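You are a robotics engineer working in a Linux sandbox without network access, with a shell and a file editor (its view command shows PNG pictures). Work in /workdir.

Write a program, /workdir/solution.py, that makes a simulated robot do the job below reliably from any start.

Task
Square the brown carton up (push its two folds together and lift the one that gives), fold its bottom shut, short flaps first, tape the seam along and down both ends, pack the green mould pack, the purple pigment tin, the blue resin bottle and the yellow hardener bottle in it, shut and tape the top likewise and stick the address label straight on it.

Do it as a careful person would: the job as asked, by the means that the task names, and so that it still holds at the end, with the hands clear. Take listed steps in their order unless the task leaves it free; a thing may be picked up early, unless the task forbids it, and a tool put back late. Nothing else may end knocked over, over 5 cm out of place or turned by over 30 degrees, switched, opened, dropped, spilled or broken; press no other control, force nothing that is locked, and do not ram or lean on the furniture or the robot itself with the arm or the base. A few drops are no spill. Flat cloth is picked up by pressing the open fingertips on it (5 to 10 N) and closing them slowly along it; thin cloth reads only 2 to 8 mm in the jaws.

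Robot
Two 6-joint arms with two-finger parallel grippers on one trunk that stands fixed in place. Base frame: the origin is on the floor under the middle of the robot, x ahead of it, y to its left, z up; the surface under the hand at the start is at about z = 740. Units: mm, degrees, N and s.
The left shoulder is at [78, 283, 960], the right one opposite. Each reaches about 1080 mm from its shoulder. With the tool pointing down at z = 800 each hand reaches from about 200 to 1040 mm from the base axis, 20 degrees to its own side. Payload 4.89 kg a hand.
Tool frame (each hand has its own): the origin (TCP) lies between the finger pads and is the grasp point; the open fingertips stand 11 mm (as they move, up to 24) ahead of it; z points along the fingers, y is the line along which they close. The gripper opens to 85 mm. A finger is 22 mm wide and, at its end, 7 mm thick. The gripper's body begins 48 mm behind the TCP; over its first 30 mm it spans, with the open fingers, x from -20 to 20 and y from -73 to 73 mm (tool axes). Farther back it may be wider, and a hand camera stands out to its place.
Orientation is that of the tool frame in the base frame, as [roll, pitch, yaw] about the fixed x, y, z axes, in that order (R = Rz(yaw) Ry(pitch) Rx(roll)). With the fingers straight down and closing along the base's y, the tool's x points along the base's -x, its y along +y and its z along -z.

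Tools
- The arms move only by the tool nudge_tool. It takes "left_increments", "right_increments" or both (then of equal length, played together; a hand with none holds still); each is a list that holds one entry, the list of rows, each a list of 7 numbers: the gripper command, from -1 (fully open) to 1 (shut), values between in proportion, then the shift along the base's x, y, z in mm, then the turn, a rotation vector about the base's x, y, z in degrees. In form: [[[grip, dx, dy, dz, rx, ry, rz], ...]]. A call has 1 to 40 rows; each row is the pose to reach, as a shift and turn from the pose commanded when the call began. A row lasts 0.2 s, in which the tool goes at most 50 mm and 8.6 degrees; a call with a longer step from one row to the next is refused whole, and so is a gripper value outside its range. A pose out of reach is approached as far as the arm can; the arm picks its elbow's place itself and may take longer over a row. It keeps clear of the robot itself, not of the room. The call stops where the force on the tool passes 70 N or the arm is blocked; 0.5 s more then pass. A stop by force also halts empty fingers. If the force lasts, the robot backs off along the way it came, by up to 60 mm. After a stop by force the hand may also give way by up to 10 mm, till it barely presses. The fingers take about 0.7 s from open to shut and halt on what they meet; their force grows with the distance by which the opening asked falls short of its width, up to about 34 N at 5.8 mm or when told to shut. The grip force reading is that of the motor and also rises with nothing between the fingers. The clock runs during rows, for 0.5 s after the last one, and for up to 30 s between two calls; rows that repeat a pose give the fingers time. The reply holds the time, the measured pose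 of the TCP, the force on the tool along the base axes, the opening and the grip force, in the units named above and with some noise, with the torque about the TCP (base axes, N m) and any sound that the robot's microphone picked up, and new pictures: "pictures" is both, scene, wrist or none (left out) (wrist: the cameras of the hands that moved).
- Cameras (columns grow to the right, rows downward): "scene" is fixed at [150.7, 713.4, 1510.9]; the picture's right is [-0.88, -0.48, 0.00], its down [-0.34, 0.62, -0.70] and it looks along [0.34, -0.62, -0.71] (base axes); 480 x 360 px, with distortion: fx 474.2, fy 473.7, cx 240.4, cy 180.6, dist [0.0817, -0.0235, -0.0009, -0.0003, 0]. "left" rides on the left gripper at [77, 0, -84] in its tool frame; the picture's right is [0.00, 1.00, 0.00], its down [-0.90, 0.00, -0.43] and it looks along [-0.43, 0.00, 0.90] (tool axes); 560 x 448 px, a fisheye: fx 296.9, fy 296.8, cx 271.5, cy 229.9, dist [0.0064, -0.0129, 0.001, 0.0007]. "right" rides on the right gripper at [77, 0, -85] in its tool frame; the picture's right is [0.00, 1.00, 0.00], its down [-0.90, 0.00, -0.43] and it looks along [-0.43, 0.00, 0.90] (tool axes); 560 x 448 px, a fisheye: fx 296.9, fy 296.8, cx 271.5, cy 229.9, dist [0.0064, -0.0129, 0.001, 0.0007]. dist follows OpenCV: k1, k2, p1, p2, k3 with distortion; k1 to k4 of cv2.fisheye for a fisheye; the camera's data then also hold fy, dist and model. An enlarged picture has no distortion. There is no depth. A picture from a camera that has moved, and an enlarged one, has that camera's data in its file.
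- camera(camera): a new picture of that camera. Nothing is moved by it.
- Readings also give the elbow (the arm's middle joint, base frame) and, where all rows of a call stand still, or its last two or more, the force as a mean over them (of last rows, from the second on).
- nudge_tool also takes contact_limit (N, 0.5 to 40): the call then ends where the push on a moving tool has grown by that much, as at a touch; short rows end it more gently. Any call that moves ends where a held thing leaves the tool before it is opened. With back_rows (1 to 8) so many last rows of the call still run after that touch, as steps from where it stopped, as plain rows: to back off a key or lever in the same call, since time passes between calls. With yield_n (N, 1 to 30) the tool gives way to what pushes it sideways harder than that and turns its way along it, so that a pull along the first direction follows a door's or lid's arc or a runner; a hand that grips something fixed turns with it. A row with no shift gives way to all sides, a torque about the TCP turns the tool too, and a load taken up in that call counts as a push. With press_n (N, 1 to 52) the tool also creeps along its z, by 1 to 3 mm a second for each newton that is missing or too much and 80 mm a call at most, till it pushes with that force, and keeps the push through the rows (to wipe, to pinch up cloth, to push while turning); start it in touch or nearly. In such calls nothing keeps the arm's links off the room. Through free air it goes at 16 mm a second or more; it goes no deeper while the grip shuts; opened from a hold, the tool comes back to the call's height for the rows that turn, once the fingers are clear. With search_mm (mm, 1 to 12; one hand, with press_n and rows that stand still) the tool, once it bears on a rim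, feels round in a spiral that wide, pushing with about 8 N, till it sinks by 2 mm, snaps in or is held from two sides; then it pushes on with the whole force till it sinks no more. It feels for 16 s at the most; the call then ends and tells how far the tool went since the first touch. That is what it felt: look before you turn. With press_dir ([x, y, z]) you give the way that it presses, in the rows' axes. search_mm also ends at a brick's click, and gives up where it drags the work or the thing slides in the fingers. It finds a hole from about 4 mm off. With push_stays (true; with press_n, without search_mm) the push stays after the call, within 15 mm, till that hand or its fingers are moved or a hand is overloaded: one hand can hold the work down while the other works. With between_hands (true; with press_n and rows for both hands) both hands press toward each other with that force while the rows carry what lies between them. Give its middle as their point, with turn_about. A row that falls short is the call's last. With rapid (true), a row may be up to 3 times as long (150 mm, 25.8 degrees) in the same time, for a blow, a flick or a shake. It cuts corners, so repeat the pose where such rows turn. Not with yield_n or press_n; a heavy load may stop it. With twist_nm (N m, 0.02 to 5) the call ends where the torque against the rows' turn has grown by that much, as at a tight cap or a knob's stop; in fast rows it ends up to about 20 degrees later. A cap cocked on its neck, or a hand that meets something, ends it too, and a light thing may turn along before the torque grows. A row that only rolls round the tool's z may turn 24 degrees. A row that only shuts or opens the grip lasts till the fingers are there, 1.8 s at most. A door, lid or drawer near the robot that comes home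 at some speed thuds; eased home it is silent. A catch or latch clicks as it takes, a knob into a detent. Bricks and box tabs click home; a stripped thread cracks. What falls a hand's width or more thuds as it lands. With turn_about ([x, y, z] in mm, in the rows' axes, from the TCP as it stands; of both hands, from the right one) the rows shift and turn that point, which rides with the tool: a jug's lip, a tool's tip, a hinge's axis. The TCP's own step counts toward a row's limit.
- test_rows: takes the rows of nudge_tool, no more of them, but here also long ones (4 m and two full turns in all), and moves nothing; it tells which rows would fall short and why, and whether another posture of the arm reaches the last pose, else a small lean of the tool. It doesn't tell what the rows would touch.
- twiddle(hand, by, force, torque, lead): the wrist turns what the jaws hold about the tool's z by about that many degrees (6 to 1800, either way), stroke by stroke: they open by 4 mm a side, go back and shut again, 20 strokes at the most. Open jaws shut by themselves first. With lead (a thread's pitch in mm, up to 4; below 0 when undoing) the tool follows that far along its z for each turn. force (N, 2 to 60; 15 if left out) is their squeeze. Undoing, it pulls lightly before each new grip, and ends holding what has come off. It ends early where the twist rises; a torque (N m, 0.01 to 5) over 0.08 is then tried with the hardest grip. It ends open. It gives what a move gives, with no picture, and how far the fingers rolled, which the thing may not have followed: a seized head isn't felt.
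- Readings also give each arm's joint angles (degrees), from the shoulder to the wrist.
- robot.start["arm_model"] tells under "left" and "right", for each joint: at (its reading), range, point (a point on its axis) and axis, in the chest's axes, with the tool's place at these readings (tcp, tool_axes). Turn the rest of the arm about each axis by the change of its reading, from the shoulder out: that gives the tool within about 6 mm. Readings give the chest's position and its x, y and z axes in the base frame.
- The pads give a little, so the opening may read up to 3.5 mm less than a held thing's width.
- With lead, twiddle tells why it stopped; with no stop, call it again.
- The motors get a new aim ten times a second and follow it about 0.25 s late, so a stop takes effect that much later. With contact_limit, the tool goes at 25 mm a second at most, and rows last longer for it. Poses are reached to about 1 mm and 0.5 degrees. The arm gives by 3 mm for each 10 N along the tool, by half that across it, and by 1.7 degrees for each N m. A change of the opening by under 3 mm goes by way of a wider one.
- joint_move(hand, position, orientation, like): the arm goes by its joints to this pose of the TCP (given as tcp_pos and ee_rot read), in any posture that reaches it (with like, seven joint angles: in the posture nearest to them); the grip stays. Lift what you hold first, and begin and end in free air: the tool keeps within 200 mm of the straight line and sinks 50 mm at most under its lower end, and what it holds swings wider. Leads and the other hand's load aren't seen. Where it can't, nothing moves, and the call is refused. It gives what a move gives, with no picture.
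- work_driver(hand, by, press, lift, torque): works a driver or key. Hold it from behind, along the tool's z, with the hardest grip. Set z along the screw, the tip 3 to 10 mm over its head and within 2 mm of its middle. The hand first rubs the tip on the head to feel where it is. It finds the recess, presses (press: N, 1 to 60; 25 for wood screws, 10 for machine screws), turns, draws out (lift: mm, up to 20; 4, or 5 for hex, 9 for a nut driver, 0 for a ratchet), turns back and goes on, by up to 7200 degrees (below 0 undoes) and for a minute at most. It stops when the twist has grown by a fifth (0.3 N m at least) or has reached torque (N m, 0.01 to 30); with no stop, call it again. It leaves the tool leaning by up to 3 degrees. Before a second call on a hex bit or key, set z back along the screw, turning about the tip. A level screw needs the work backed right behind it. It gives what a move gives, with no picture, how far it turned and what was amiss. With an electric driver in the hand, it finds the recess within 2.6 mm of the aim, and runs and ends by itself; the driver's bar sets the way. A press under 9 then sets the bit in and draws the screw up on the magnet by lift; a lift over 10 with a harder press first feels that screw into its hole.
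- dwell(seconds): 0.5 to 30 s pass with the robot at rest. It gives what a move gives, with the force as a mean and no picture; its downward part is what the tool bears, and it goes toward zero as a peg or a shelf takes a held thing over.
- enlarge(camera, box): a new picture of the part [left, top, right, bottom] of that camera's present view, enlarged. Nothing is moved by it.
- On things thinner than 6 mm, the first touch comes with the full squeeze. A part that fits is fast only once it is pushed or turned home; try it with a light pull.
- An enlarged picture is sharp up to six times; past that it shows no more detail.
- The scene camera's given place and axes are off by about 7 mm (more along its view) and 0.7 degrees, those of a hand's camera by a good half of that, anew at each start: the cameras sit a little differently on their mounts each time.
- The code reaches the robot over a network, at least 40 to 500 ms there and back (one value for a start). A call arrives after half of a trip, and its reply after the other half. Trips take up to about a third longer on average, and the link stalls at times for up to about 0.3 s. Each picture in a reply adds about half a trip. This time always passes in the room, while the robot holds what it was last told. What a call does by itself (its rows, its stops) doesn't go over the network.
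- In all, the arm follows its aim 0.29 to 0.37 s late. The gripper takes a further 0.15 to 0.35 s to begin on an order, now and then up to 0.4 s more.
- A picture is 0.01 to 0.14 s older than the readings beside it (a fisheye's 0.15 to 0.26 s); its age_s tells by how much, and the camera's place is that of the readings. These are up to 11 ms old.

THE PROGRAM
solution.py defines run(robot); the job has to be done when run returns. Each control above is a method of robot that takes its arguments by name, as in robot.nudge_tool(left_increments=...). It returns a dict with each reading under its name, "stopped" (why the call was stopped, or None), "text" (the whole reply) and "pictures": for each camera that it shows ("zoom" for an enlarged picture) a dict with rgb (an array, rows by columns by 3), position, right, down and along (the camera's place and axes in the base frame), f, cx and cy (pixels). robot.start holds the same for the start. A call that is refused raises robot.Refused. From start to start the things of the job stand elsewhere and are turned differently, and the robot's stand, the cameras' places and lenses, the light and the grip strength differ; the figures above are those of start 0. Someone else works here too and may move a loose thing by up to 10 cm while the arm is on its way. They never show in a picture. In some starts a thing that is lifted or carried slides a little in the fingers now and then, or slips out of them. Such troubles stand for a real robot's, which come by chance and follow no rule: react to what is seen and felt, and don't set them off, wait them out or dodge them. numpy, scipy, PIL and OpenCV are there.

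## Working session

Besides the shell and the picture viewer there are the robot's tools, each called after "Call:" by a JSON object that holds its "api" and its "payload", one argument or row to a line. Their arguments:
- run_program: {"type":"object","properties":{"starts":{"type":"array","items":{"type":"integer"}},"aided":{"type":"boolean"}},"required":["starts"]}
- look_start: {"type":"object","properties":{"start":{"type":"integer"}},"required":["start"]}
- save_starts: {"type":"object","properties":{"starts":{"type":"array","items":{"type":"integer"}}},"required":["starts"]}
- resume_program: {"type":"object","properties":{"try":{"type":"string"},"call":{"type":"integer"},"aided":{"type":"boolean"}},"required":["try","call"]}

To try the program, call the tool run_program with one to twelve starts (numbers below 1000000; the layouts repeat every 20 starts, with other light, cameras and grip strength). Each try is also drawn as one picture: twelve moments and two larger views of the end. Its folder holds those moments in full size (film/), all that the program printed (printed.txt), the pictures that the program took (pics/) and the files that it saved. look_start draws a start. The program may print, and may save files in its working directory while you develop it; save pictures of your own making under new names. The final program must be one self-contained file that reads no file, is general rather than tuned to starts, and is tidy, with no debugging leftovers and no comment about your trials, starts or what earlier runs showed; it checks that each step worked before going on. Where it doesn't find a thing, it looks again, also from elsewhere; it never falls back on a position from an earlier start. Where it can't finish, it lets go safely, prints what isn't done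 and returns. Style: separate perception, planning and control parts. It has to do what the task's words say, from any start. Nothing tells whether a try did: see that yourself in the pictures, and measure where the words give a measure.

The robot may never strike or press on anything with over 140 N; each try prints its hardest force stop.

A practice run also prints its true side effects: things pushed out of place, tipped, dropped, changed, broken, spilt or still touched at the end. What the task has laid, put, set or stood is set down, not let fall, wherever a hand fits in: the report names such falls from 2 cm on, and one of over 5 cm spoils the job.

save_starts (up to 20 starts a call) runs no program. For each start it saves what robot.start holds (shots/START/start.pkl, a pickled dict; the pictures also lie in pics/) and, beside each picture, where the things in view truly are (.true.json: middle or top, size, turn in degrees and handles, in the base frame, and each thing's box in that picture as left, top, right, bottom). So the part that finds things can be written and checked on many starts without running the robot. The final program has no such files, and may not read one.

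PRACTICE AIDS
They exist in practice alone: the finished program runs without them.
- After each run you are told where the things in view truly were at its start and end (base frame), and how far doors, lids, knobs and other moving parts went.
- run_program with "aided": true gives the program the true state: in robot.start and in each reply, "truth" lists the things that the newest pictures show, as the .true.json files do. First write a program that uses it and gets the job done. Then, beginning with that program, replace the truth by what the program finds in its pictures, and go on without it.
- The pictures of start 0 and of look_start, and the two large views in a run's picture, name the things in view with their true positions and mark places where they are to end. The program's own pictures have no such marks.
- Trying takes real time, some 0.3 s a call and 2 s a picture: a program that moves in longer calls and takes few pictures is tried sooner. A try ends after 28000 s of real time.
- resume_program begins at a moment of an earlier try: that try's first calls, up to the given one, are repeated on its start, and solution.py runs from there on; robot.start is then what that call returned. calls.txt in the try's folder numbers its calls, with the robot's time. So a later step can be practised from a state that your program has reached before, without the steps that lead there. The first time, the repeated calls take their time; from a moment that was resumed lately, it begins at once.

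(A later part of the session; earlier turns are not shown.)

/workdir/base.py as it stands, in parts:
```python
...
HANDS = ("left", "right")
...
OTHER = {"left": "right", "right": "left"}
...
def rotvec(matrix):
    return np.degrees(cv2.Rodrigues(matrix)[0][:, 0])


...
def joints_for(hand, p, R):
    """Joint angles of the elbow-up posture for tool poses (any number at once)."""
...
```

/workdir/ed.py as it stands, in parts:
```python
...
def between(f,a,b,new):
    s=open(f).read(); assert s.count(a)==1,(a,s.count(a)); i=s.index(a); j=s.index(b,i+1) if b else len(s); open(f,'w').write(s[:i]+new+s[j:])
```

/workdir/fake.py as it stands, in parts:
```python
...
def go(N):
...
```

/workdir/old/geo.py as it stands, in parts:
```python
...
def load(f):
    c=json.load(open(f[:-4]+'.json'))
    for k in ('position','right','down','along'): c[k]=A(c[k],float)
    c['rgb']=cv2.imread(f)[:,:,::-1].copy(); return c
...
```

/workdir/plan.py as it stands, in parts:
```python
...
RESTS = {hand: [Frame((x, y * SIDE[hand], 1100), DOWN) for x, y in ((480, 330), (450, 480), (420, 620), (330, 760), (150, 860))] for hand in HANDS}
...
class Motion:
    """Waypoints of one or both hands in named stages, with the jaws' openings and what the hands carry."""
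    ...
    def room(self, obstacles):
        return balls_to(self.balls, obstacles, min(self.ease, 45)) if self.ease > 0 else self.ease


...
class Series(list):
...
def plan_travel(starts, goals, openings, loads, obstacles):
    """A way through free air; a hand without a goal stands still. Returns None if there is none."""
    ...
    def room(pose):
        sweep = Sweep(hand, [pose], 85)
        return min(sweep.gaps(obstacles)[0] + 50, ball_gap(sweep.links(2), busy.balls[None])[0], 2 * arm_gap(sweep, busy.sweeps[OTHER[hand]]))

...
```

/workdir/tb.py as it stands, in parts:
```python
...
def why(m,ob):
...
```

```bash
cd /workdir && cat dev.py fake.py tb.py sol_dev.py build.py lg.sh; diff sol_dev.py solution.py
```

```text
"""dev harness: logs every call, keeps pictures with the truth, lets the truth overrule wrong perception"""
import sys,time,pickle,traceback,os
import work
from work import *
np.set_printoptions(precision=1,suppress=True,linewidth=200)
LOG=None; TR={}; STATE=dict(n=0,step='',job=None)
def log(*a):
    global LOG
    LOG=LOG or open('log.txt','w'); print(*a,file=LOG,flush=True)
def carton_truth(T):
    o=[]
    for t in T:
        if t['name']=='brown carton': o.append('C%s y%.0f t%.0f'%(np.array(t['centre']),t['yaw'],t['tilt']))
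        elif 'brown carton' in t['name'] and 'now' in t: o.append('%s=%.0f'%(''.join(w[:2] for w in t['name'].split()[2:]),t['now']))
    return ' '.join(sorted(o))
def slim(b):
    return b and dict(flat=b.flat,gun=b.gun,label=b.label,goods={i.name:f for i,f in b.goods.items()},carton=b.carton,taken={str(t) for t in b.taken})
class Spy:
    def __init__(s,robot): s.r=robot; s.start=robot.start; s.Refused=robot.Refused; s.keep(robot.start,'start')
    def keep(s,r,where):
        job=STATE['job']; T=r.get('truth') or []
        for t in T:
            old=TR.get(t['name'])
            if old and 'centre' in t and 'brown' not in t['name'] and (norm(vec(*old['centre'])-t['centre'])>4 or abs(old.get('tilt',0)-t.get('tilt',0))>5): log('   ** moved',t['name'],old['centre'],'->',t['centre'],'yaw',old.get('yaw'),t.get('yaw'),'tilt',t.get('tilt'))
            TR[t['name']]=t
        STATE['seen']={t['name']:t for t in T}
        if T: log('   truth',carton_truth(T))
        o=dict(r); o['pictures']={k:{**p,'rgb':cv2.imencode('.png',p['rgb'])[1]} for k,p in r['pictures'].items()}
        os.makedirs('snaps',exist_ok=True)
        pickle.dump(dict(reply=o,where=where,step=STATE['step'],bench=job and slim(job.bench),loads=job and dict(job.arms.loads),cameras=job and job.lookout.cameras),open('snaps/%03d.pkl'%STATE['n'],'wb'))
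    def __getattr__(s,name):
        def call(**k):
            aim=dict(STATE['job'].arms.aim); r=getattr(s.r,name)(**k); STATE['n']+=1
            def e(h): return 'e%s'%(np.array(r[h+'_tcp_pos'])-aim[h].p-k[h+'_increments'][0][-1][1:4]).round(1) if h+'_increments' in k and not r['stopped'] else ''
            st=[f for f in traceback.extract_stack() if f.filename.endswith('work.py') and f.name not in('follow','move','<lambda>','run')]
            where='.'.join(f.name for f in st[-4:])+':%d'%max([f.lineno for f in st[-2:]] or [0])
            hs=[h for h in HANDS if h+'_increments' in k] or HANDS
            log('%d t%.0f %s'%(STATE['n'],r['clock'],where),*['%s%s%s F%s o%.1f'%(h[0],np.array(r[h+'_tcp_pos']).round().astype(int),e(h),np.array(r.get(h+'_mean force',r[h+'_ft_force'])),r[h+'_opening']) for h in hs],
                ('STOP '+r['stopped'][:70]) if r['stopped'] else '',('HEARD '+r['heard']) if r.get('heard') else '','UNREACH '+r['text'][max(0,r['text'].index('out of reach')-30):][:200].replace('\n',' ') if 'out of reach' in r['text'] else '')
            if r.get('pictures'): s.keep(r,where)
            return r
        return call
def true_pose(bench,thing,T):
    if thing=='gun': t=T.get('red tape gun'); return t and Frame(t['centre'],rz(t['yaw']))
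    if thing=='label': t=T.get('address label'); return None if not t or t['centre'][2]>830 else on_table(*t['centre'][:2],t['yaw']+90)
    if thing in GOODS:
        t=T.get(thing.name)
        return None if not t or t.get('tilt',0)>15 else on_table(*t['centre'][:2],bench.goods[thing].yaw+wrap(t['yaw']-bench.goods[thing].yaw,90)*thing.square,bench.floors(vec(*t['centre']))[0])
    t=T.get('brown carton')
    if t is None: return None
    if bench.carton is None: return on_table(*t['centre'][:2],t['yaw']+90)@Frame((0,-62,0))
    return true_carton(bench.carton,t).frame
def true_carton(c,t):
    k=min((1,3),key=lambda k:norm(c.wall(k)@(1.75,0,0)-t['centre'])); w=c.wall(k)
    if abs(w.R[2,0])<.5: yaw=wrap(t['yaw']-heading(w.R[:,0]),90) if abs(w.R[2,1])<.5 else 0
    else: yaw=wrap(t['yaw']-heading(w.R[:,1]),90)
    c=c.changed(frame=moved(c.frame,(0,0,yaw)))
    return c.changed(frame=c.frame+(t['centre']-c.wall(k)@(1.75,0,0))*(1,1,0))
def install(overrule):
    find=Lookout.find
    def find2(s,thing,pictures):
        t0=time.process_time(); got=find(s,thing,pictures); true=true_pose(s.bench,thing,STATE['seen']); known=s.bench.pose(thing)
        def err(a,b): return 'None' if a is None or b is None else '%s %.1f'%((a.p-b.p)[:2],wrap(rotvec(a.R@b.R.T)[2],90)*(thing not in GOODS[1:]))
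        log('   find',thing,'got-true',err(got,true),'| known-true',err(known,true),'| got-known',err(got,known),'%.1fs'%(time.process_time()-t0))
        if overrule and true is not None and (got is None or norm((got.p-true.p)[:2])>5): log('   !! OVERRULED'); return true
        return got
    Lookout.find=find2
    fa=Lookout.find_anywhere
    def fa2(s,thing,pictures):
        got=fa(s,thing,pictures); t=STATE['seen'].get('red tape gun' if thing=='gun' else str(thing),{})
        if thing in GOODS or thing=='gun': log('   anywhere',thing,got and ((thing.middle(got) if thing in GOODS else got.p),'axis',got.R[:,2]*10,'yaw %.0f'%got.yaw),'true',[t.get(k) for k in('centre','yaw','tilt')])
        return got
    Lookout.find_anywhere=fa2
    li=Lookout.look_inside
    def li2(s,hand):
        r=li(s,hand); c=true_pose(s.bench,'carton',STATE['seen']) or s.bench.carton.frame
        log('   inside',[str(i) for i in r],*['%s%s t%.0f'%(i.colour,c.inverse()@t['centre'],t.get('tilt',0)) for i in GOODS for t in [STATE['seen'].get(i.name)] if t and (s.bench.inside(i))],
            *['HELD %s%s t%.0f'%(i.colour,s.arms.pose(hand).inverse()@t['centre']-goods_grip(i,i.tilt).inverse()@i.middle(Frame()),t.get('tilt',0)) for i in GOODS for t in [STATE['seen'].get(i.name)] if t and i in s.bench.taken])
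        return r
    Lookout.look_inside=li2
    def wrapf(name,fmt):
        f=getattr(work,name)
        def g(*a,**k):
            r=f(*a,**k); log('   '+name,fmt(r,*a)); return r
        setattr(work,name,g)
    wrapf('place_carton',lambda r,*a:'%s yaw %.1f score %.2f upper %s'%(r[0].frame.p,r[0].frame.yaw,r[1],r[0].upper))
    wrapf('find_skew',lambda r,*a:'%s yaw %.1f skew %.1f score %.2f'%(r[0].frame.p,r[0].frame.yaw,r[0].skew,r[1]))
    wrapf('find_held_label',lambda r,*a:r and '%s %.1f'%(r.p,r.yaw))
    wrapf('find_tape',lambda r,*a:r)
    wrapf('find_grip',lambda r,*a:r and '%s %.1f'%(r.p,rotvec(r.R@leaning(0).T)[1]))
    wrapf('find_stuck_label',lambda r,p,place:r and '%s %.1f'%(place.inverse()@r.p,wrap(r.yaw-place.yaw,180)))
    ap=Job.approach
    def approach(s,thing,*a,**k):
        m=ap(s,thing,*a,**k); log('   approached',thing,'margin %.0f'%m.margin); return m
    Job.approach=approach
def play(robot,overrule=True,first=0,last=99,state=None,patch=None):
    install(overrule); robot=Spy(robot); job=STATE['job']=Job(robot)
    if patch: patch(job)
    if state:
        S=pickle.load(open(state,'rb')); b=S['bench']; names={i.name:i for i in GOODS}
        b.goods={names[i.name]:f for i,f in b.goods.items()}; b.taken={names.get(str(t),t) for t in b.taken}; b.packed={names[i.name] for i in getattr(b,'packed',())}
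        job.bench=job.lookout.bench=b; job.lookout.cameras=S['cameras']; vars(job).update(S['job']); job.arms.openings=S['openings']; job.arms.settle(HANDS,hold=3); first=S['k']
    for k,(name,step) in list(enumerate(job.steps()))[first:last]:
        STATE['step']=name; log('=====',k,name,'after call',STATE['n'])
        if job.bench:
            job.bench.fixed[0].view.results={}
            pickle.dump(dict(k=k,bench=job.bench,cameras=job.lookout.cameras,openings=job.arms.openings,job={a:v for a,v in vars(job).items() if a not in('arms','lookout','bench')}),open('state%d.pkl'%k,'wb'))
        try: step()
        except Exception as e:
            log('FAILED',name,repr(e),traceback.format_exc()); print('FAILED',name,repr(e)[:200]); break
    else: print('ALL DONE')
    print('clock',job.arms.reply['clock'],'calls',STATE['n'])
    try: job.lookout.snap(HANDS); job.arms.let_go()
    except Exception: pass
"""dry run of the control code on a kinematic stand-in.  fake.py N..  (N>=20: layout N%20 with random troubles)"""
import sys,time,pickle; sys.path.insert(0,'/workdir')
import work
from work import *
from tb import true_bench,why
from scipy.spatial.transform import Rotation
W=dict()
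class Robot:
    def dwell(s,seconds): s.t+=seconds; return s.last
    class Refused(Exception): pass
    def __init__(s,n):
        s.start=pickle.load(open(f'/workdir/shots/{n}/start.pkl','rb')); s.P={h:tool_pose(s.start,h) for h in HANDS}; s.w={h:85 for h in HANDS}; s.t=0; s.n=0; s.pics=0
    def nudge_tool(s,pictures=None,contact_limit=None,**k):
        s.n+=1; stop=None; job=W['job']; rng=W['rng']; cut=None
        held=[i for i in GOODS if job.bench and i in job.bench.taken and job.arms.loads and len(job.bench.packed)<4]
        if W['fuzz'] and held and not pictures and not contact_limit and W['slips']<3 and rng.random()<.04:
            h=next(iter(job.arms.loads))
            if h+'_increments' in k: cut=rng.integers(len(k[h+'_increments'][0]))+1; stop=f'row {cut} ({h} hand): the held thing left'; W['slips']+=1
        paths={}
        for key,rows in k.items():
            h=key.split('_')[0]; rows=np.array(rows[0])[:cut]; assert 1<=len(rows)<=40
            prev=np.zeros(7)
            for r in rows:
                assert norm(r[1:4]-prev[1:4])<=50 and Frame(R=turn(r[4:])).apart(Frame(R=turn(prev[4:])))[1]<=8.6; prev=r
            paths[h]=[Frame(s.P[h].p+r[1:4],turn(r[4:])@s.P[h].R) for r in rows]
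            s.P[h]=Frame(s.P[h].p+r[1:4],turn(r[4:])@s.P[h].R); s.w[h]=max((1-r[0])*42.5,0); s.pics+=bool(pictures)
        if job.bench and not pictures:
            sw={h:Sweep(h,paths.get(h,[s.P[h]]*len(rows)),max(s.w[h],22*(h in job.arms.loads)),job.arms.loads.get(h) if not contact_limit else None) for h in HANDS}
            worst=dict(ease=min(sw[h].ease().min() for h in paths),arms=arm_gap(*sw.values()),fixed=min(sw[h].gaps(job.bench.fixed).min() for h in paths))
            for name,v in worst.items():
                if v<0 and not (name=='fixed' and 'label' not in job.bench.taken and job.arms.loads.get('right') is HELD_LABEL_BALLS):
                    import traceback; st=[f for f in traceback.extract_stack() if f.filename.endswith('work.py') and f.name not in('follow','move','shift','grip')]
                    W['out'].append('!%s%.0f@%s:%d'%(name,v,st[-1].name,st[-1].lineno))
        if cut: drop(held[0],s.P[next(iter(job.arms.loads))].p)
        s.t+=len(rows)*.2+.8
        o={'stopped':stop or ('touch' if contact_limit==3 and len(rows)==6 else None),'text':'','heard':'snap rip','pictures':{}}
        for h in HANDS: o.update({h+'_tcp_pos':s.P[h].p,h+'_ee_rot':Rotation.from_matrix(s.P[h].R).as_euler('xyz',degrees=True),h+'_opening':s.w[h],h+'_grasp_force':30,h+'_ft_force':[0,0,12 if s.w[h]>40 else 0]})
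        s.last=o; return o
def drop(item,p):
    b,rng=W['job'].bench,W['rng']; lying=rng.random()<(.15,.3,.6,.6)[GOODS.index(item)] and not item.square
    for spread in range(5,200,2):
        x,y=p[:2]+rng.normal(0,spread,2); z=b.floors(vec(x,y,0))[0]
        f=item.lying(x,y,rng.uniform(0,360),z) if lying else on_table(x,y,rng.uniform(0,90),z)
        ob=b.obstacles(item)+[o.block(g) for o,g in b.goods.items() if o is not item and b.inside(o)]
        if balls_to(item.balls(f),ob)>0 and b.supports(f.p): break
    W['true'][item]=f; W['out'].append('SLIP(%s %s %.0f,%.0f%s)'%(item.colour,'lies' if lying else 'up',x,y,' in'*int(z>TABLE)))
def disturb(thing):
    b,rng=W['job'].bench,W['rng']
    for _ in range(50):
        f=moved(b.pose(thing),(*(rng.uniform(30,100)*level(np.float64(rng.uniform(0,360))))[:2],0))
        balls=thing.balls(f) if thing in GOODS else carried(f,GUN_BALLS) if thing=='gun' else flat_block(f).balls(4) if not b.carton else b.carton.changed(frame=f).hull().balls(4)
        if balls_to(balls,b.obstacles(thing))>10 and b.supports(balls[:,:3]):
            W['true'][thing]=f; W['out'].append('MOVED(%s %s)'%(str(thing)[:3],(f.p-b.pose(thing).p)[:2].round())); return
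def require(c,m):
    if not c and ('room' in m or 'come to stand' in m or 'aside' in m): raise Failed(m)
work.require=require
def bench_of(n):
    try:
        b=pickle.load(open(f'/workdir/v/bench{n}.pkl','rb')); b.goods={it:b.goods[it.name] for it in GOODS}; b.packed=set(); return b
    except FileNotFoundError: return true_bench(n)
g0=Job.grasp; ap=Job.approach
def go(N):
    n=N%20; r=Robot(n); b=bench_of(n); rng=np.random.default_rng(N); out=[]; fuzz=N>=20; W.update(rng=rng,fuzz=fuzz,true={},out=out,slips=0,moves=0)
    def survey(s): s.bench=b; s.arms.move({h:[p] for h,p in plan_survey(vec(0,0,0))[-1].items()}); return b
    def find(s,t,p): return None if t=='label' and s.arms.loads else W['true'].get(t) or s.bench.pose(t)
    def anywhere(s,t,p): return W['true'].pop(t,None) or s.bench.pose(t)
    Lookout.survey=survey; Lookout.refresh=lambda s,p:None; Lookout.find_anywhere=anywhere; Lookout.find=find; Lookout.snap=lambda s,h,**k:(s.arms.settle(h,pictures='wrist'),[None])[1]
    work.find_skew=lambda p,c,r:(c.changed(frame=moved(c.frame,rng.normal(0,1,3)*(3,3,1.5)*fuzz)),1); work.find_flaps=lambda p,c,w:c; work.place_carton=lambda p,c,*a:(c,1); work.find_tape=lambda p,c:[1,1,1]
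    grip=Frame(USUAL_GRIP.p+rng.normal(0,1,3),leaning(-rng.uniform(32,39))) if fuzz else USUAL_GRIP
    work.find_held_label=lambda *a:Frame(); work.find_grip=lambda *a:grip; work.find_stuck_label=lambda p,pl:pl
    Arms.width=lambda s,h:s.want if s.reply[h+'_opening']<(20 if s.want==22 and h=='right' else 1) else s.reply[h+'_opening']
    def grasp(s,t,p,w,*l):
        def p2(ob): s.arms.want=w; return p(ob)
        before=s.arms.want; s.arms.want=w; W.setdefault('stack',[]).append(w); m=g0(s,t,p2,w,*l); W['stack'].pop(); return m
    Job.grasp=grasp; Arms.want=85; Job.start_opening=lambda s,m:([s.arms.move(m[k]) for k in('down','squeeze','open')],6)[1]
    Roller.bear=lambda s,st,t:s.roll([st],3)
    Arms.touch=lambda s,h,by,l=3:s.shift(h,unit(by)*8)
    job=W['job']=Job(r); t=time.time()
    def approach(s,thing,planner,*a,**k):
        if fuzz and W['moves']<2 and rng.random()<(.25 if thing in GOODS else .2 if thing=='gun' or not b.carton else 0) and thing!='label' and not (thing in GOODS and b.inside(thing)): W['moves']+=1; disturb(thing)
        try: m=ap(s,thing,planner,*a,**k)
        except Failed:
            m=planner(s.bench.obstacles(thing,*b.movable())); print('   ',thing,s.bench.pose(thing).p,[why(x,s.bench.obstacles(thing,*b.movable())) for x in (m if isinstance(m,list) else [m]) if x.margin<8]); raise
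        out.append('%s%.0f'%(str(thing)[:2],m.margin)); s.arms.want=thing.width if thing in GOODS else 22 if thing=='gun' else s.arms.want
        return m
    Job.approach=approach
    try:
        for name,step in job.steps(): step(); out.append('|')
    except Failed as e:
        import traceback; out.append('FAILED %s: %s %s'%(name,e,[f.name+':%d'%f.lineno for f in traceback.extract_tb(e.__traceback__)][1:]))
    print(N,*['%.0f,%.0f,%.0f'%(*p.p[:2],p.yaw) for p in (job.bottom_spot,job.top_spot) if p],'sim %.0f calls %d cpu %.0f'%(r.t,r.n,time.time()-t),' '.join(out),flush=True); return job
if __name__=='__main__':
    for n in sys.argv[1:]: go(int(n))
from plan import *
import glob,json,time,pickle
np.set_printoptions(precision=1,suppress=True,linewidth=170)
def layout(s):
    T={}
    for f in glob.glob(f'/workdir/shots/{s%20}/pics/*.true.json'):
        for t in json.load(open(f))['things']: T[t['name']]=t
    for f in glob.glob(f'/workdir/runs/043_start{s%20}/survey.pkl'):
        for r in pickle.load(open(f,'rb')):
            for t in r.get('truth') or []: T[t['name']]=t
    return T
def true_bench(s):
    T=layout(s); i=T['brown carton inside']; F=on_table(*i['top'][:2],i['yaw']+90)@Frame((45,-62,0))
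    g=T['red tape gun']; gun=Frame(g['centre'],rz(g['yaw'])); l=T['address label']; label=on_table(*l['centre'][:2],l['yaw']+90)
    goods={it:on_table(*T[it.name]['centre'][:2],T[it.name]['yaw']) for it in GOODS}
    fixed=feeder_blocks(label); pts=[b.corners() for b in fixed+gun_blocks(gun)+[flat_block(F)]+[it.block(f) for it,f in goods.items()]]
    T.setdefault('carton leaflet',dict(centre=[800,150,873],yaw=-90,size=[420,193,265]))
    for n,t in T.items():
        if 'leaflet' in n:
            f=on_table(*t['centre'][:2],wrap(t['yaw']+90,180))@Frame((-103,0,0)); fixed+=leaflet_blocks(f); pts.append(f@[(0,210,0),(0,-210,0)])
        elif len(t.get('size',()))==3 and not any(w in n for w in ('brown','label','gun','pack','tin','bottle')):
            fixed.append(Block(Frame(t['centre'],rz(t['yaw'])),t['size'],min(t['size'][:2])/2*('base' not in n))); pts.append(fixed[-1].corners())
    return Bench(fixed,ConvexHull(np.vstack(pts)[:,:2]).equations,F,gun,label,goods)
def why(m,ob):
    o=[]
    for h,s in m.sweeps.items():
        body=s.links(3)[:,:sum(LINK_BALLS[3:])+5]; lim=np.minimum(s.q-JOINT_LOW,JOINT_HIGH-s.q); k=np.unravel_index(lim.argmin(),lim.shape)
        o.append('%s lim%.0f(j%d@%d/%d) self%.0f fore%.0f trunk%.0f table%.0f'%(h[0],5*lim.min(),k[1],k[0],len(lim),2*(ball_gap(s.links(0,3),s.links(6)).min()-24),ball_gap(s.links(4,5),s.links(8)).min()-10,s.gaps([TRUNK]).min(),(body[...,2]-body[...,3]).min()-750))
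    if len(m.sweeps)==2: o.append('mutual%.0f'%ball_gap(*[s.balls for s in m.sweeps.values()]).min())
    d=[b.distance(m.balls[:,:3])-m.balls[:,3] for b in ob]; k=int(np.argmin([x.min() for x in d]))
    o.append('ob %.0f %s ball %s'%(d[k].min(),(2*ob[k].half).round() if hasattr(ob[k],'half') else 'clutter',m.balls[d[k].argmin()].round()))
    return ' | '.join(o)
import sys; sys.path.insert(0,'/workdir')
import dev
def run(robot): dev.play(robot,overrule=False)
"""joins the modules into one file"""
import re,sys
parts=[open('base.py').read().rstrip()]+[re.sub(r'^from (base|eyes|plan) import \*\n','',open(f+'.py').read(),flags=re.M).strip() for f in ('eyes','plan','work')]
open(sys.argv[1] if len(sys.argv)>1 else 'solution.py','w').write('\n\n\n'.join(parts)+'\n')
#!/bin/bash
# lg.sh RUN FROM TO : compact log between two call numbers
awk -v a=$2 -v b=$3 '/^[0-9]+ t/{n=$1} n>=a&&n<=b' runs/$1/log.txt | grep -v "travel:\|snap.settle\|   truth $\|^  File\|^    [a-z~^]" | sed -E 's/^([0-9]+ t[0-9]+) ([a-z_]+\.)*([a-z_]+\.[a-z_]+:[0-9]+)/\1 \3/; s/stopped in row ([0-9]+) \((.)[a-z]+ hand\): the (.{12}).{0,34}/\1\2 \3/; s/ +/ /g; s/\[ /[/g; s/ ..tofl=-?0//g; s/ ..bofl=-?0//g' | cut -c1-${4:-170}
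```

```bash
cd /workdir && cat > t2.py <<'EOF'
import fake,work,plan
from work import *
from tb import why
pt=work.plan_trip
def pt2(starts,goals,openings,loads,obstacles,together):
    try: return pt(starts,goals,openings,loads,obstacles,together)
    except Failed:
        print('starts',{h:(p.p,rotvec(p.R@DOWN.T),joints_for(h,p.p,p.R)) for h,p in starts.items()})
        print('goals',{h:(p.p,rotvec(p.R@DOWN.T),joints_for(h,p.p,p.R)) for h,p in goals.items()})
        for name,poses in (('start',starts),('goal',{**starts,**goals})):
            m=Motion(openings,loads,way={h:[poses[h]] for h in HANDS}); print(name,m.ease,m.room(obstacles),why(m,obstacles))
        import pickle; pickle.dump((starts,goals,openings,loads,obstacles),open('v/trip.pkl','wb'))
        for rise,fall in ((0,0),(60,60),(140,140),(240,240)):
            for line in (straight_line,joint_line):
                m=Motion(openings,loads,way={h:[starts[h],*line(h,starts[h]+rise*Z,goals[h]+fall*Z),goals[h]] for h in HANDS}); print(rise,fall,line.__name__,m.ease,m.room(obstacles),why(m,obstacles))
        raise
work.plan_trip=pt2
fake.go(9)
EOF
OMP_NUM_THREADS=1 python3 t2.py
```

```text
starts {'left': (array([ 563.3,  184.6, 1094.1]), array([ -22.8,  -11.9, -123.3]), array([   3.1,    9.9,   85.8,   84.3,   72.3, -123.6])), 'right': (array([347.8, 278. , 959. ]), array([  23.5,   -0. , -178.5]), array([  61.6,   36. ,   72.4,  115.6,  103.2, -119.2]))}
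goals {'left': (array([ 433.3,   80. , 1000.9]), array([  0., -10.,   0.]), array([ 29.4,  -0.1, 114.4, 123. ,  94.9,  29. ])), 'right': (array([ 681. ,   85.5, 1108.3]), array([ 45.8, -38.7,  80.2]), array([ 15. ,  30.7,  74.6, 121. ,  36.9, -64.6]))}
start 48.64019828179664 45 l lim242(j5@0/1) self490 fore142 trunk60 table384 | r lim92(j0@0/1) self495 fore100 trunk60 table254 | mutual72 | ob 83 [197. 137. 167.] ball [527. 245. 881.  13.]
goal 108.50796006472706 30.10308914078236 l lim218(j2@0/1) self421 fore112 trunk60 table298 | r lim145(j4@0/1) self498 fore175 trunk60 table323 | mutual148 | ob 30 [197. 137. 167.] ball [631.  96. 916.  13.]
0 0 straight_line -117.26070522211788 -117.26070522211788 l lim215(j2@11/15) self418 fore112 trunk60 table298 | r lim92(j0@0/15) self494 fore100 trunk60 table254 | mutual-59 | ob -26 [197. 137. 167.] ball [580. 129. 903.  22.]
0 0 joint_line -134.52113989199063 -134.52113989199063 l lim218(j2@16/18) self421 fore102 trunk60 table298 | r lim92(j0@0/18) self495 fore100 trunk60 table254 | mutual-67 | ob -24 [197. 137. 167.] ball [586. 145. 878.  22.]
60 60 straight_line -117.26070522211788 -117.26070522211788 l lim218(j2@16/17) self421 fore112 trunk60 table298 | r lim92(j0@0/17) self492 fore100 trunk60 table254 | mutual-59 | ob -8 [  4. 186.  65.] ball [580. 126. 922.  13.]
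60 60 joint_line -135.17054132065664 -135.17054132065664 l lim218(j2@19/20) self421 fore102 trunk60 table298 | r lim92(j0@0/20) self493 fore100 trunk60 table254 | mutual-68 | ob -17 [197. 137. 167.] ball [584. 138. 888.  13.]
140 140 straight_line -117.26070522211788 -117.26070522211788 l lim217(j1@13/21) self421 fore112 trunk60 table298 | r lim92(j0@0/21) self490 fore100 trunk60 table254 | mutual-59 | ob 30 [197. 137. 167.] ball [631.  96. 916.  13.]
140 140 joint_line -136.39813517409956 -136.39813517409956 l lim218(j2@23/24) self421 fore102 trunk60 table298 | r lim92(j0@0/24) self490 fore100 trunk60 table254 | mutual-68 | ob 14 [  4. 186.  65.] ball [596. 117. 979.  13.]
240 240 straight_line -117.26070522213871 -117.26070522213871 l lim127(j2@6/25) self421 fore112 trunk60 table298 | r lim92(j0@0/25) self490 fore100 trunk60 table254 | mutual-59 | ob 30 [197. 137. 167.] ball [631.  96. 916.  13.]
240 240 joint_line -139.73576665853372 -139.73576665853372 l lim127(j2@6/28) self421 fore100 trunk60 table298 | r lim92(j0@0/28) self490 fore100 trunk60 table254 | mutual-70 | ob 30 [197. 137. 167.] ball [631.  96. 916.  13.]
    carton [490.  80. 856.] []
9 490,80,0 490,80,0 sim 214 calls 98 cpu 28 bl44 ye26 | ca13 | ca22 ca45 | ca26 ca45 | gu23 FAILED tape its bottom: there is no free way for the hands ['tape:704', 'lay_strip:661', 'aim_gun:651', 'approach:81', 'approach:361', 'go_to:352', 'go_to:134', 'travel:126', 'pt2:6', 'plan_trip:140']
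```

```bash
cd /workdir && cat > t3.py <<'EOF'
from work import *
from tb import why
import pickle
starts,goals,openings,loads,obstacles=pickle.load(open('v/trip.pkl','rb'))
wide = {hand: RESTS[hand][2] for hand in HANDS}
def leg(st,g):
    print('leg',{h:p.p for h,p in g.items()},plan_travel(st,g,openings,loads,obstacles) is not None)
    for rise,fall in ((0,0),(140,140),(240,240)):
        for line in (straight_line,joint_line):
            P={h:[st[h],*line(h,st[h]+rise*Z,g[h]+fall*Z),g[h]] for h in g}
            m=Motion(openings,loads,way={h:P.get(h,[st[h]]*15) for h in HANDS}); print('  ',rise,fall,line.__name__,round(m.ease),round(m.room(obstacles)),why(m,obstacles))
leg(starts,{'left':wide['left']})
leg({**starts,'left':wide['left']},{'right':goals['right']})
leg(starts,{'right':wide['right']})
EOF
OMP_NUM_THREADS=1 python3 t3.py
```

```text
leg {'left': array([ 420.,  620., 1100.])} False
   0 0 straight_line -3 -3 l lim176(j1@11/15) self451 fore89 trunk60 table384 | r lim92(j0@0/15) self495 fore100 trunk60 table254 | mutual36 | ob 83 [197. 137. 167.] ball [527. 245. 881.  13.]
   0 0 joint_line -3 -3 l lim181(j1@19/21) self452 fore89 trunk60 table384 | r lim92(j0@0/21) self495 fore100 trunk60 table254 | mutual36 | ob 83 [197. 137. 167.] ball [527. 245. 881.  13.]
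   140 140 straight_line -6 -6 l lim180(j1@19/21) self452 fore89 trunk60 table384 | r lim92(j0@0/21) self495 fore100 trunk60 table254 | mutual36 | ob 83 [197. 137. 167.] ball [527. 245. 881.  13.]
   140 140 joint_line -6 -6 l lim180(j1@25/27) self452 fore89 trunk60 table384 | r lim92(j0@0/27) self495 fore100 trunk60 table254 | mutual36 | ob 83 [197. 137. 167.] ball [527. 245. 881.  13.]
   240 240 straight_line -27 -27 l lim127(j2@6/25) self452 fore85 trunk60 table384 | r lim92(j0@0/25) self495 fore100 trunk60 table254 | mutual34 | ob 83 [197. 137. 167.] ball [527. 245. 881.  13.]
   240 240 joint_line -27 -27 l lim127(j2@6/31) self452 fore85 trunk60 table384 | r lim92(j0@0/31) self495 fore100 trunk60 table254 | mutual34 | ob 83 [197. 137. 167.] ball [527. 245. 881.  13.]
leg {'right': array([ 681. ,   85.5, 1108.3])} True
   0 0 straight_line -3 -3 l lim181(j1@0/15) self452 fore89 trunk60 table398 | r lim92(j0@0/15) self494 fore100 trunk60 table254 | mutual36 | ob -26 [197. 137. 167.] ball [580. 129. 903.  22.]
   0 0 joint_line -3 -3 l lim181(j1@0/18) self452 fore89 trunk60 table398 | r lim92(j0@0/18) self495 fore100 trunk60 table254 | mutual36 | ob -24 [197. 137. 167.] ball [586. 145. 878.  22.]
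   140 140 straight_line -3 -3 l lim181(j1@0/21) self452 fore89 trunk60 table398 | r lim92(j0@0/21) self490 fore100 trunk60 table254 | mutual36 | ob 30 [197. 137. 167.] ball [631.  96. 916.  13.]
   140 140 joint_line -3 -3 l lim181(j1@0/24) self452 fore89 trunk60 table398 | r lim92(j0@0/24) self490 fore100 trunk60 table254 | mutual36 | ob 14 [  4. 186.  65.] ball [596. 117. 979.  13.]
   240 240 straight_line -17 -17 l lim181(j1@0/25) self452 fore89 trunk60 table398 | r lim92(j0@0/25) self490 fore100 trunk60 table254 | mutual36 | ob 30 [197. 137. 167.] ball [631.  96. 916.  13.]
   240 240 joint_line -17 -17 l lim181(j1@0/28) self452 fore89 trunk60 table398 | r lim92(j0@0/28) self490 fore100 trunk60 table254 | mutual36 | ob 30 [197. 137. 167.] ball [631.  96. 916.  13.]
leg {'right': array([ 420., -620., 1100.])} False
   0 0 straight_line 49 -29 l lim242(j5@0/27) self490 fore142 trunk60 table384 | r lim92(j0@0/27) self230 fore72 trunk60 table254 | mutual72 | ob -29 [197. 137. 167.] ball [519. 127. 891.  13.]
   0 0 joint_line 13 -22 l lim242(j5@0/35) self490 fore142 trunk60 table384 | r lim92(j0@0/35) self309 fore85 trunk60 table254 | mutual6 | ob -22 [  4. 186.  65.] ball [585. 113. 956.  27.]
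   140 140 straight_line -13 -13 l lim242(j5@0/33) self490 fore142 trunk60 table384 | r lim92(j0@0/33) self309 fore72 trunk60 table254 | mutual10 | ob 63 [  4. 186.  65.] ball [ 519.  127. 1031.   13.]
   140 140 joint_line -53 -53 l lim242(j5@0/41) self490 fore142 trunk60 table384 | r lim92(j0@0/41) self309 fore85 trunk60 table254 | mutual-26 | ob 70 [  4. 186.  65.] ball [ 599.  130. 1036.   13.]
   240 240 straight_line -38 -38 l lim242(j5@0/37) self490 fore142 trunk60 table384 | r lim92(j0@0/37) self309 fore72 trunk60 table254 | mutual-19 | ob 83 [197. 137. 167.] ball [527. 245. 881.  13.]
   240 240 joint_line -75 -75 l lim242(j5@0/45) self490 fore142 trunk60 table384 | r lim92(j0@0/45) self309 fore85 trunk60 table254 | mutual-37 | ob 83 [197. 137. 167.] ball [527. 245. 881.  13.]
```

```bash
cd /workdir && cat > e1.py <<'EOF'
from ed import *
between('plan.py','    wide = {hand: RESTS[hand][2] for hand in HANDS}\n','        ways, poses = [], dict(starts)\n','''    trips = [[goals]] * together + [[{hand: goals[hand]} for hand in order] for order in itertools.permutations(goals) if len(goals) > 1 or not together]
    for sides in zip(*(RESTS[hand][2:] for hand in HANDS)):
        wide = dict(zip(HANDS, sides))
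        trips += [[{hand: wide[hand]}, {OTHER[hand]: goals[OTHER[hand]]}, {hand: goals.get(hand, wide[hand])}] for hand in HANDS if OTHER[hand] in goals]
        trips += [[wide, goals]] + [[{hand: wide[hand]}, {OTHER[hand]: wide[OTHER[hand]]}, goals] for hand in HANDS]
    for trip in trips:
''')
EOF
cat ed.py; python3 e1.py; sed -n 122,145p plan.py
```

```text
def sub(f,a,b,n=1):
    s=open(f).read(); assert s.count(a)>=1,(f,a); assert n==0 or s.count(a)==n,(f,a,s.count(a)); open(f,'w').write(s.replace(a,b))
def between(f,a,b,new):
    s=open(f).read(); assert s.count(a)==1,(a,s.count(a)); i=s.index(a); j=s.index(b,i+1) if b else len(s); open(f,'w').write(s[:i]+new+s[j:])
    way = roomiest(ways, obstacles, wanted)
    return thin_out({hand: way.paths[hand] for hand in goals}) if way.margin >= min(wanted, 10.0) else None


def plan_trip(starts, goals, openings, loads, obstacles, together):
    """Ways that bring hands to their goals: both at once, or else in turn, or else by way of poses at the sides."""
    trips = [[goals]] * together + [[{hand: goals[hand]} for hand in order] for order in itertools.permutations(goals) if len(goals) > 1 or not together]
    for sides in zip(*(RESTS[hand][2:] for hand in HANDS)):
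        wide = dict(zip(HANDS, sides))
        trips += [[{hand: wide[hand]}, {OTHER[hand]: goals[OTHER[hand]]}, {hand: goals.get(hand, wide[hand])}] for hand in HANDS if OTHER[hand] in goals]
        trips += [[wide, goals]] + [[{hand: wide[hand]}, {OTHER[hand]: wide[OTHER[hand]]}, goals] for hand in HANDS]
    for trip in trips:
        ways, poses = [], dict(starts)
        for leg in trip:
            ways.append(plan_travel(poses, leg, openings, loads, obstacles))
            poses.update(leg)
            if ways[-1] is None:
                break
        else:
            return ways
    raise Failed("there is no free way for the hands")


def plan_rest(hand, present, busy, obstacles):
```

```bash
cd /workdir && OMP_NUM_THREADS=1 python3 fake.py 9 && (OMP_NUM_THREADS=1 nohup python3 fake.py $(seq 20 59) > v/fuzz1.txt 2>&1 &)
```

```text
9 490,80,0 490,80,0 sim 764 calls 357 cpu 31 bl44 ye26 | ca13 | ca22 ca45 | ca26 ca45 | gu23 ca38 | ca18 ca22 | ca45 | gr24 | pu45 | bl20 | ye21 | ca26 ca37 | gu45 ca11 | la10 ca32 |
```

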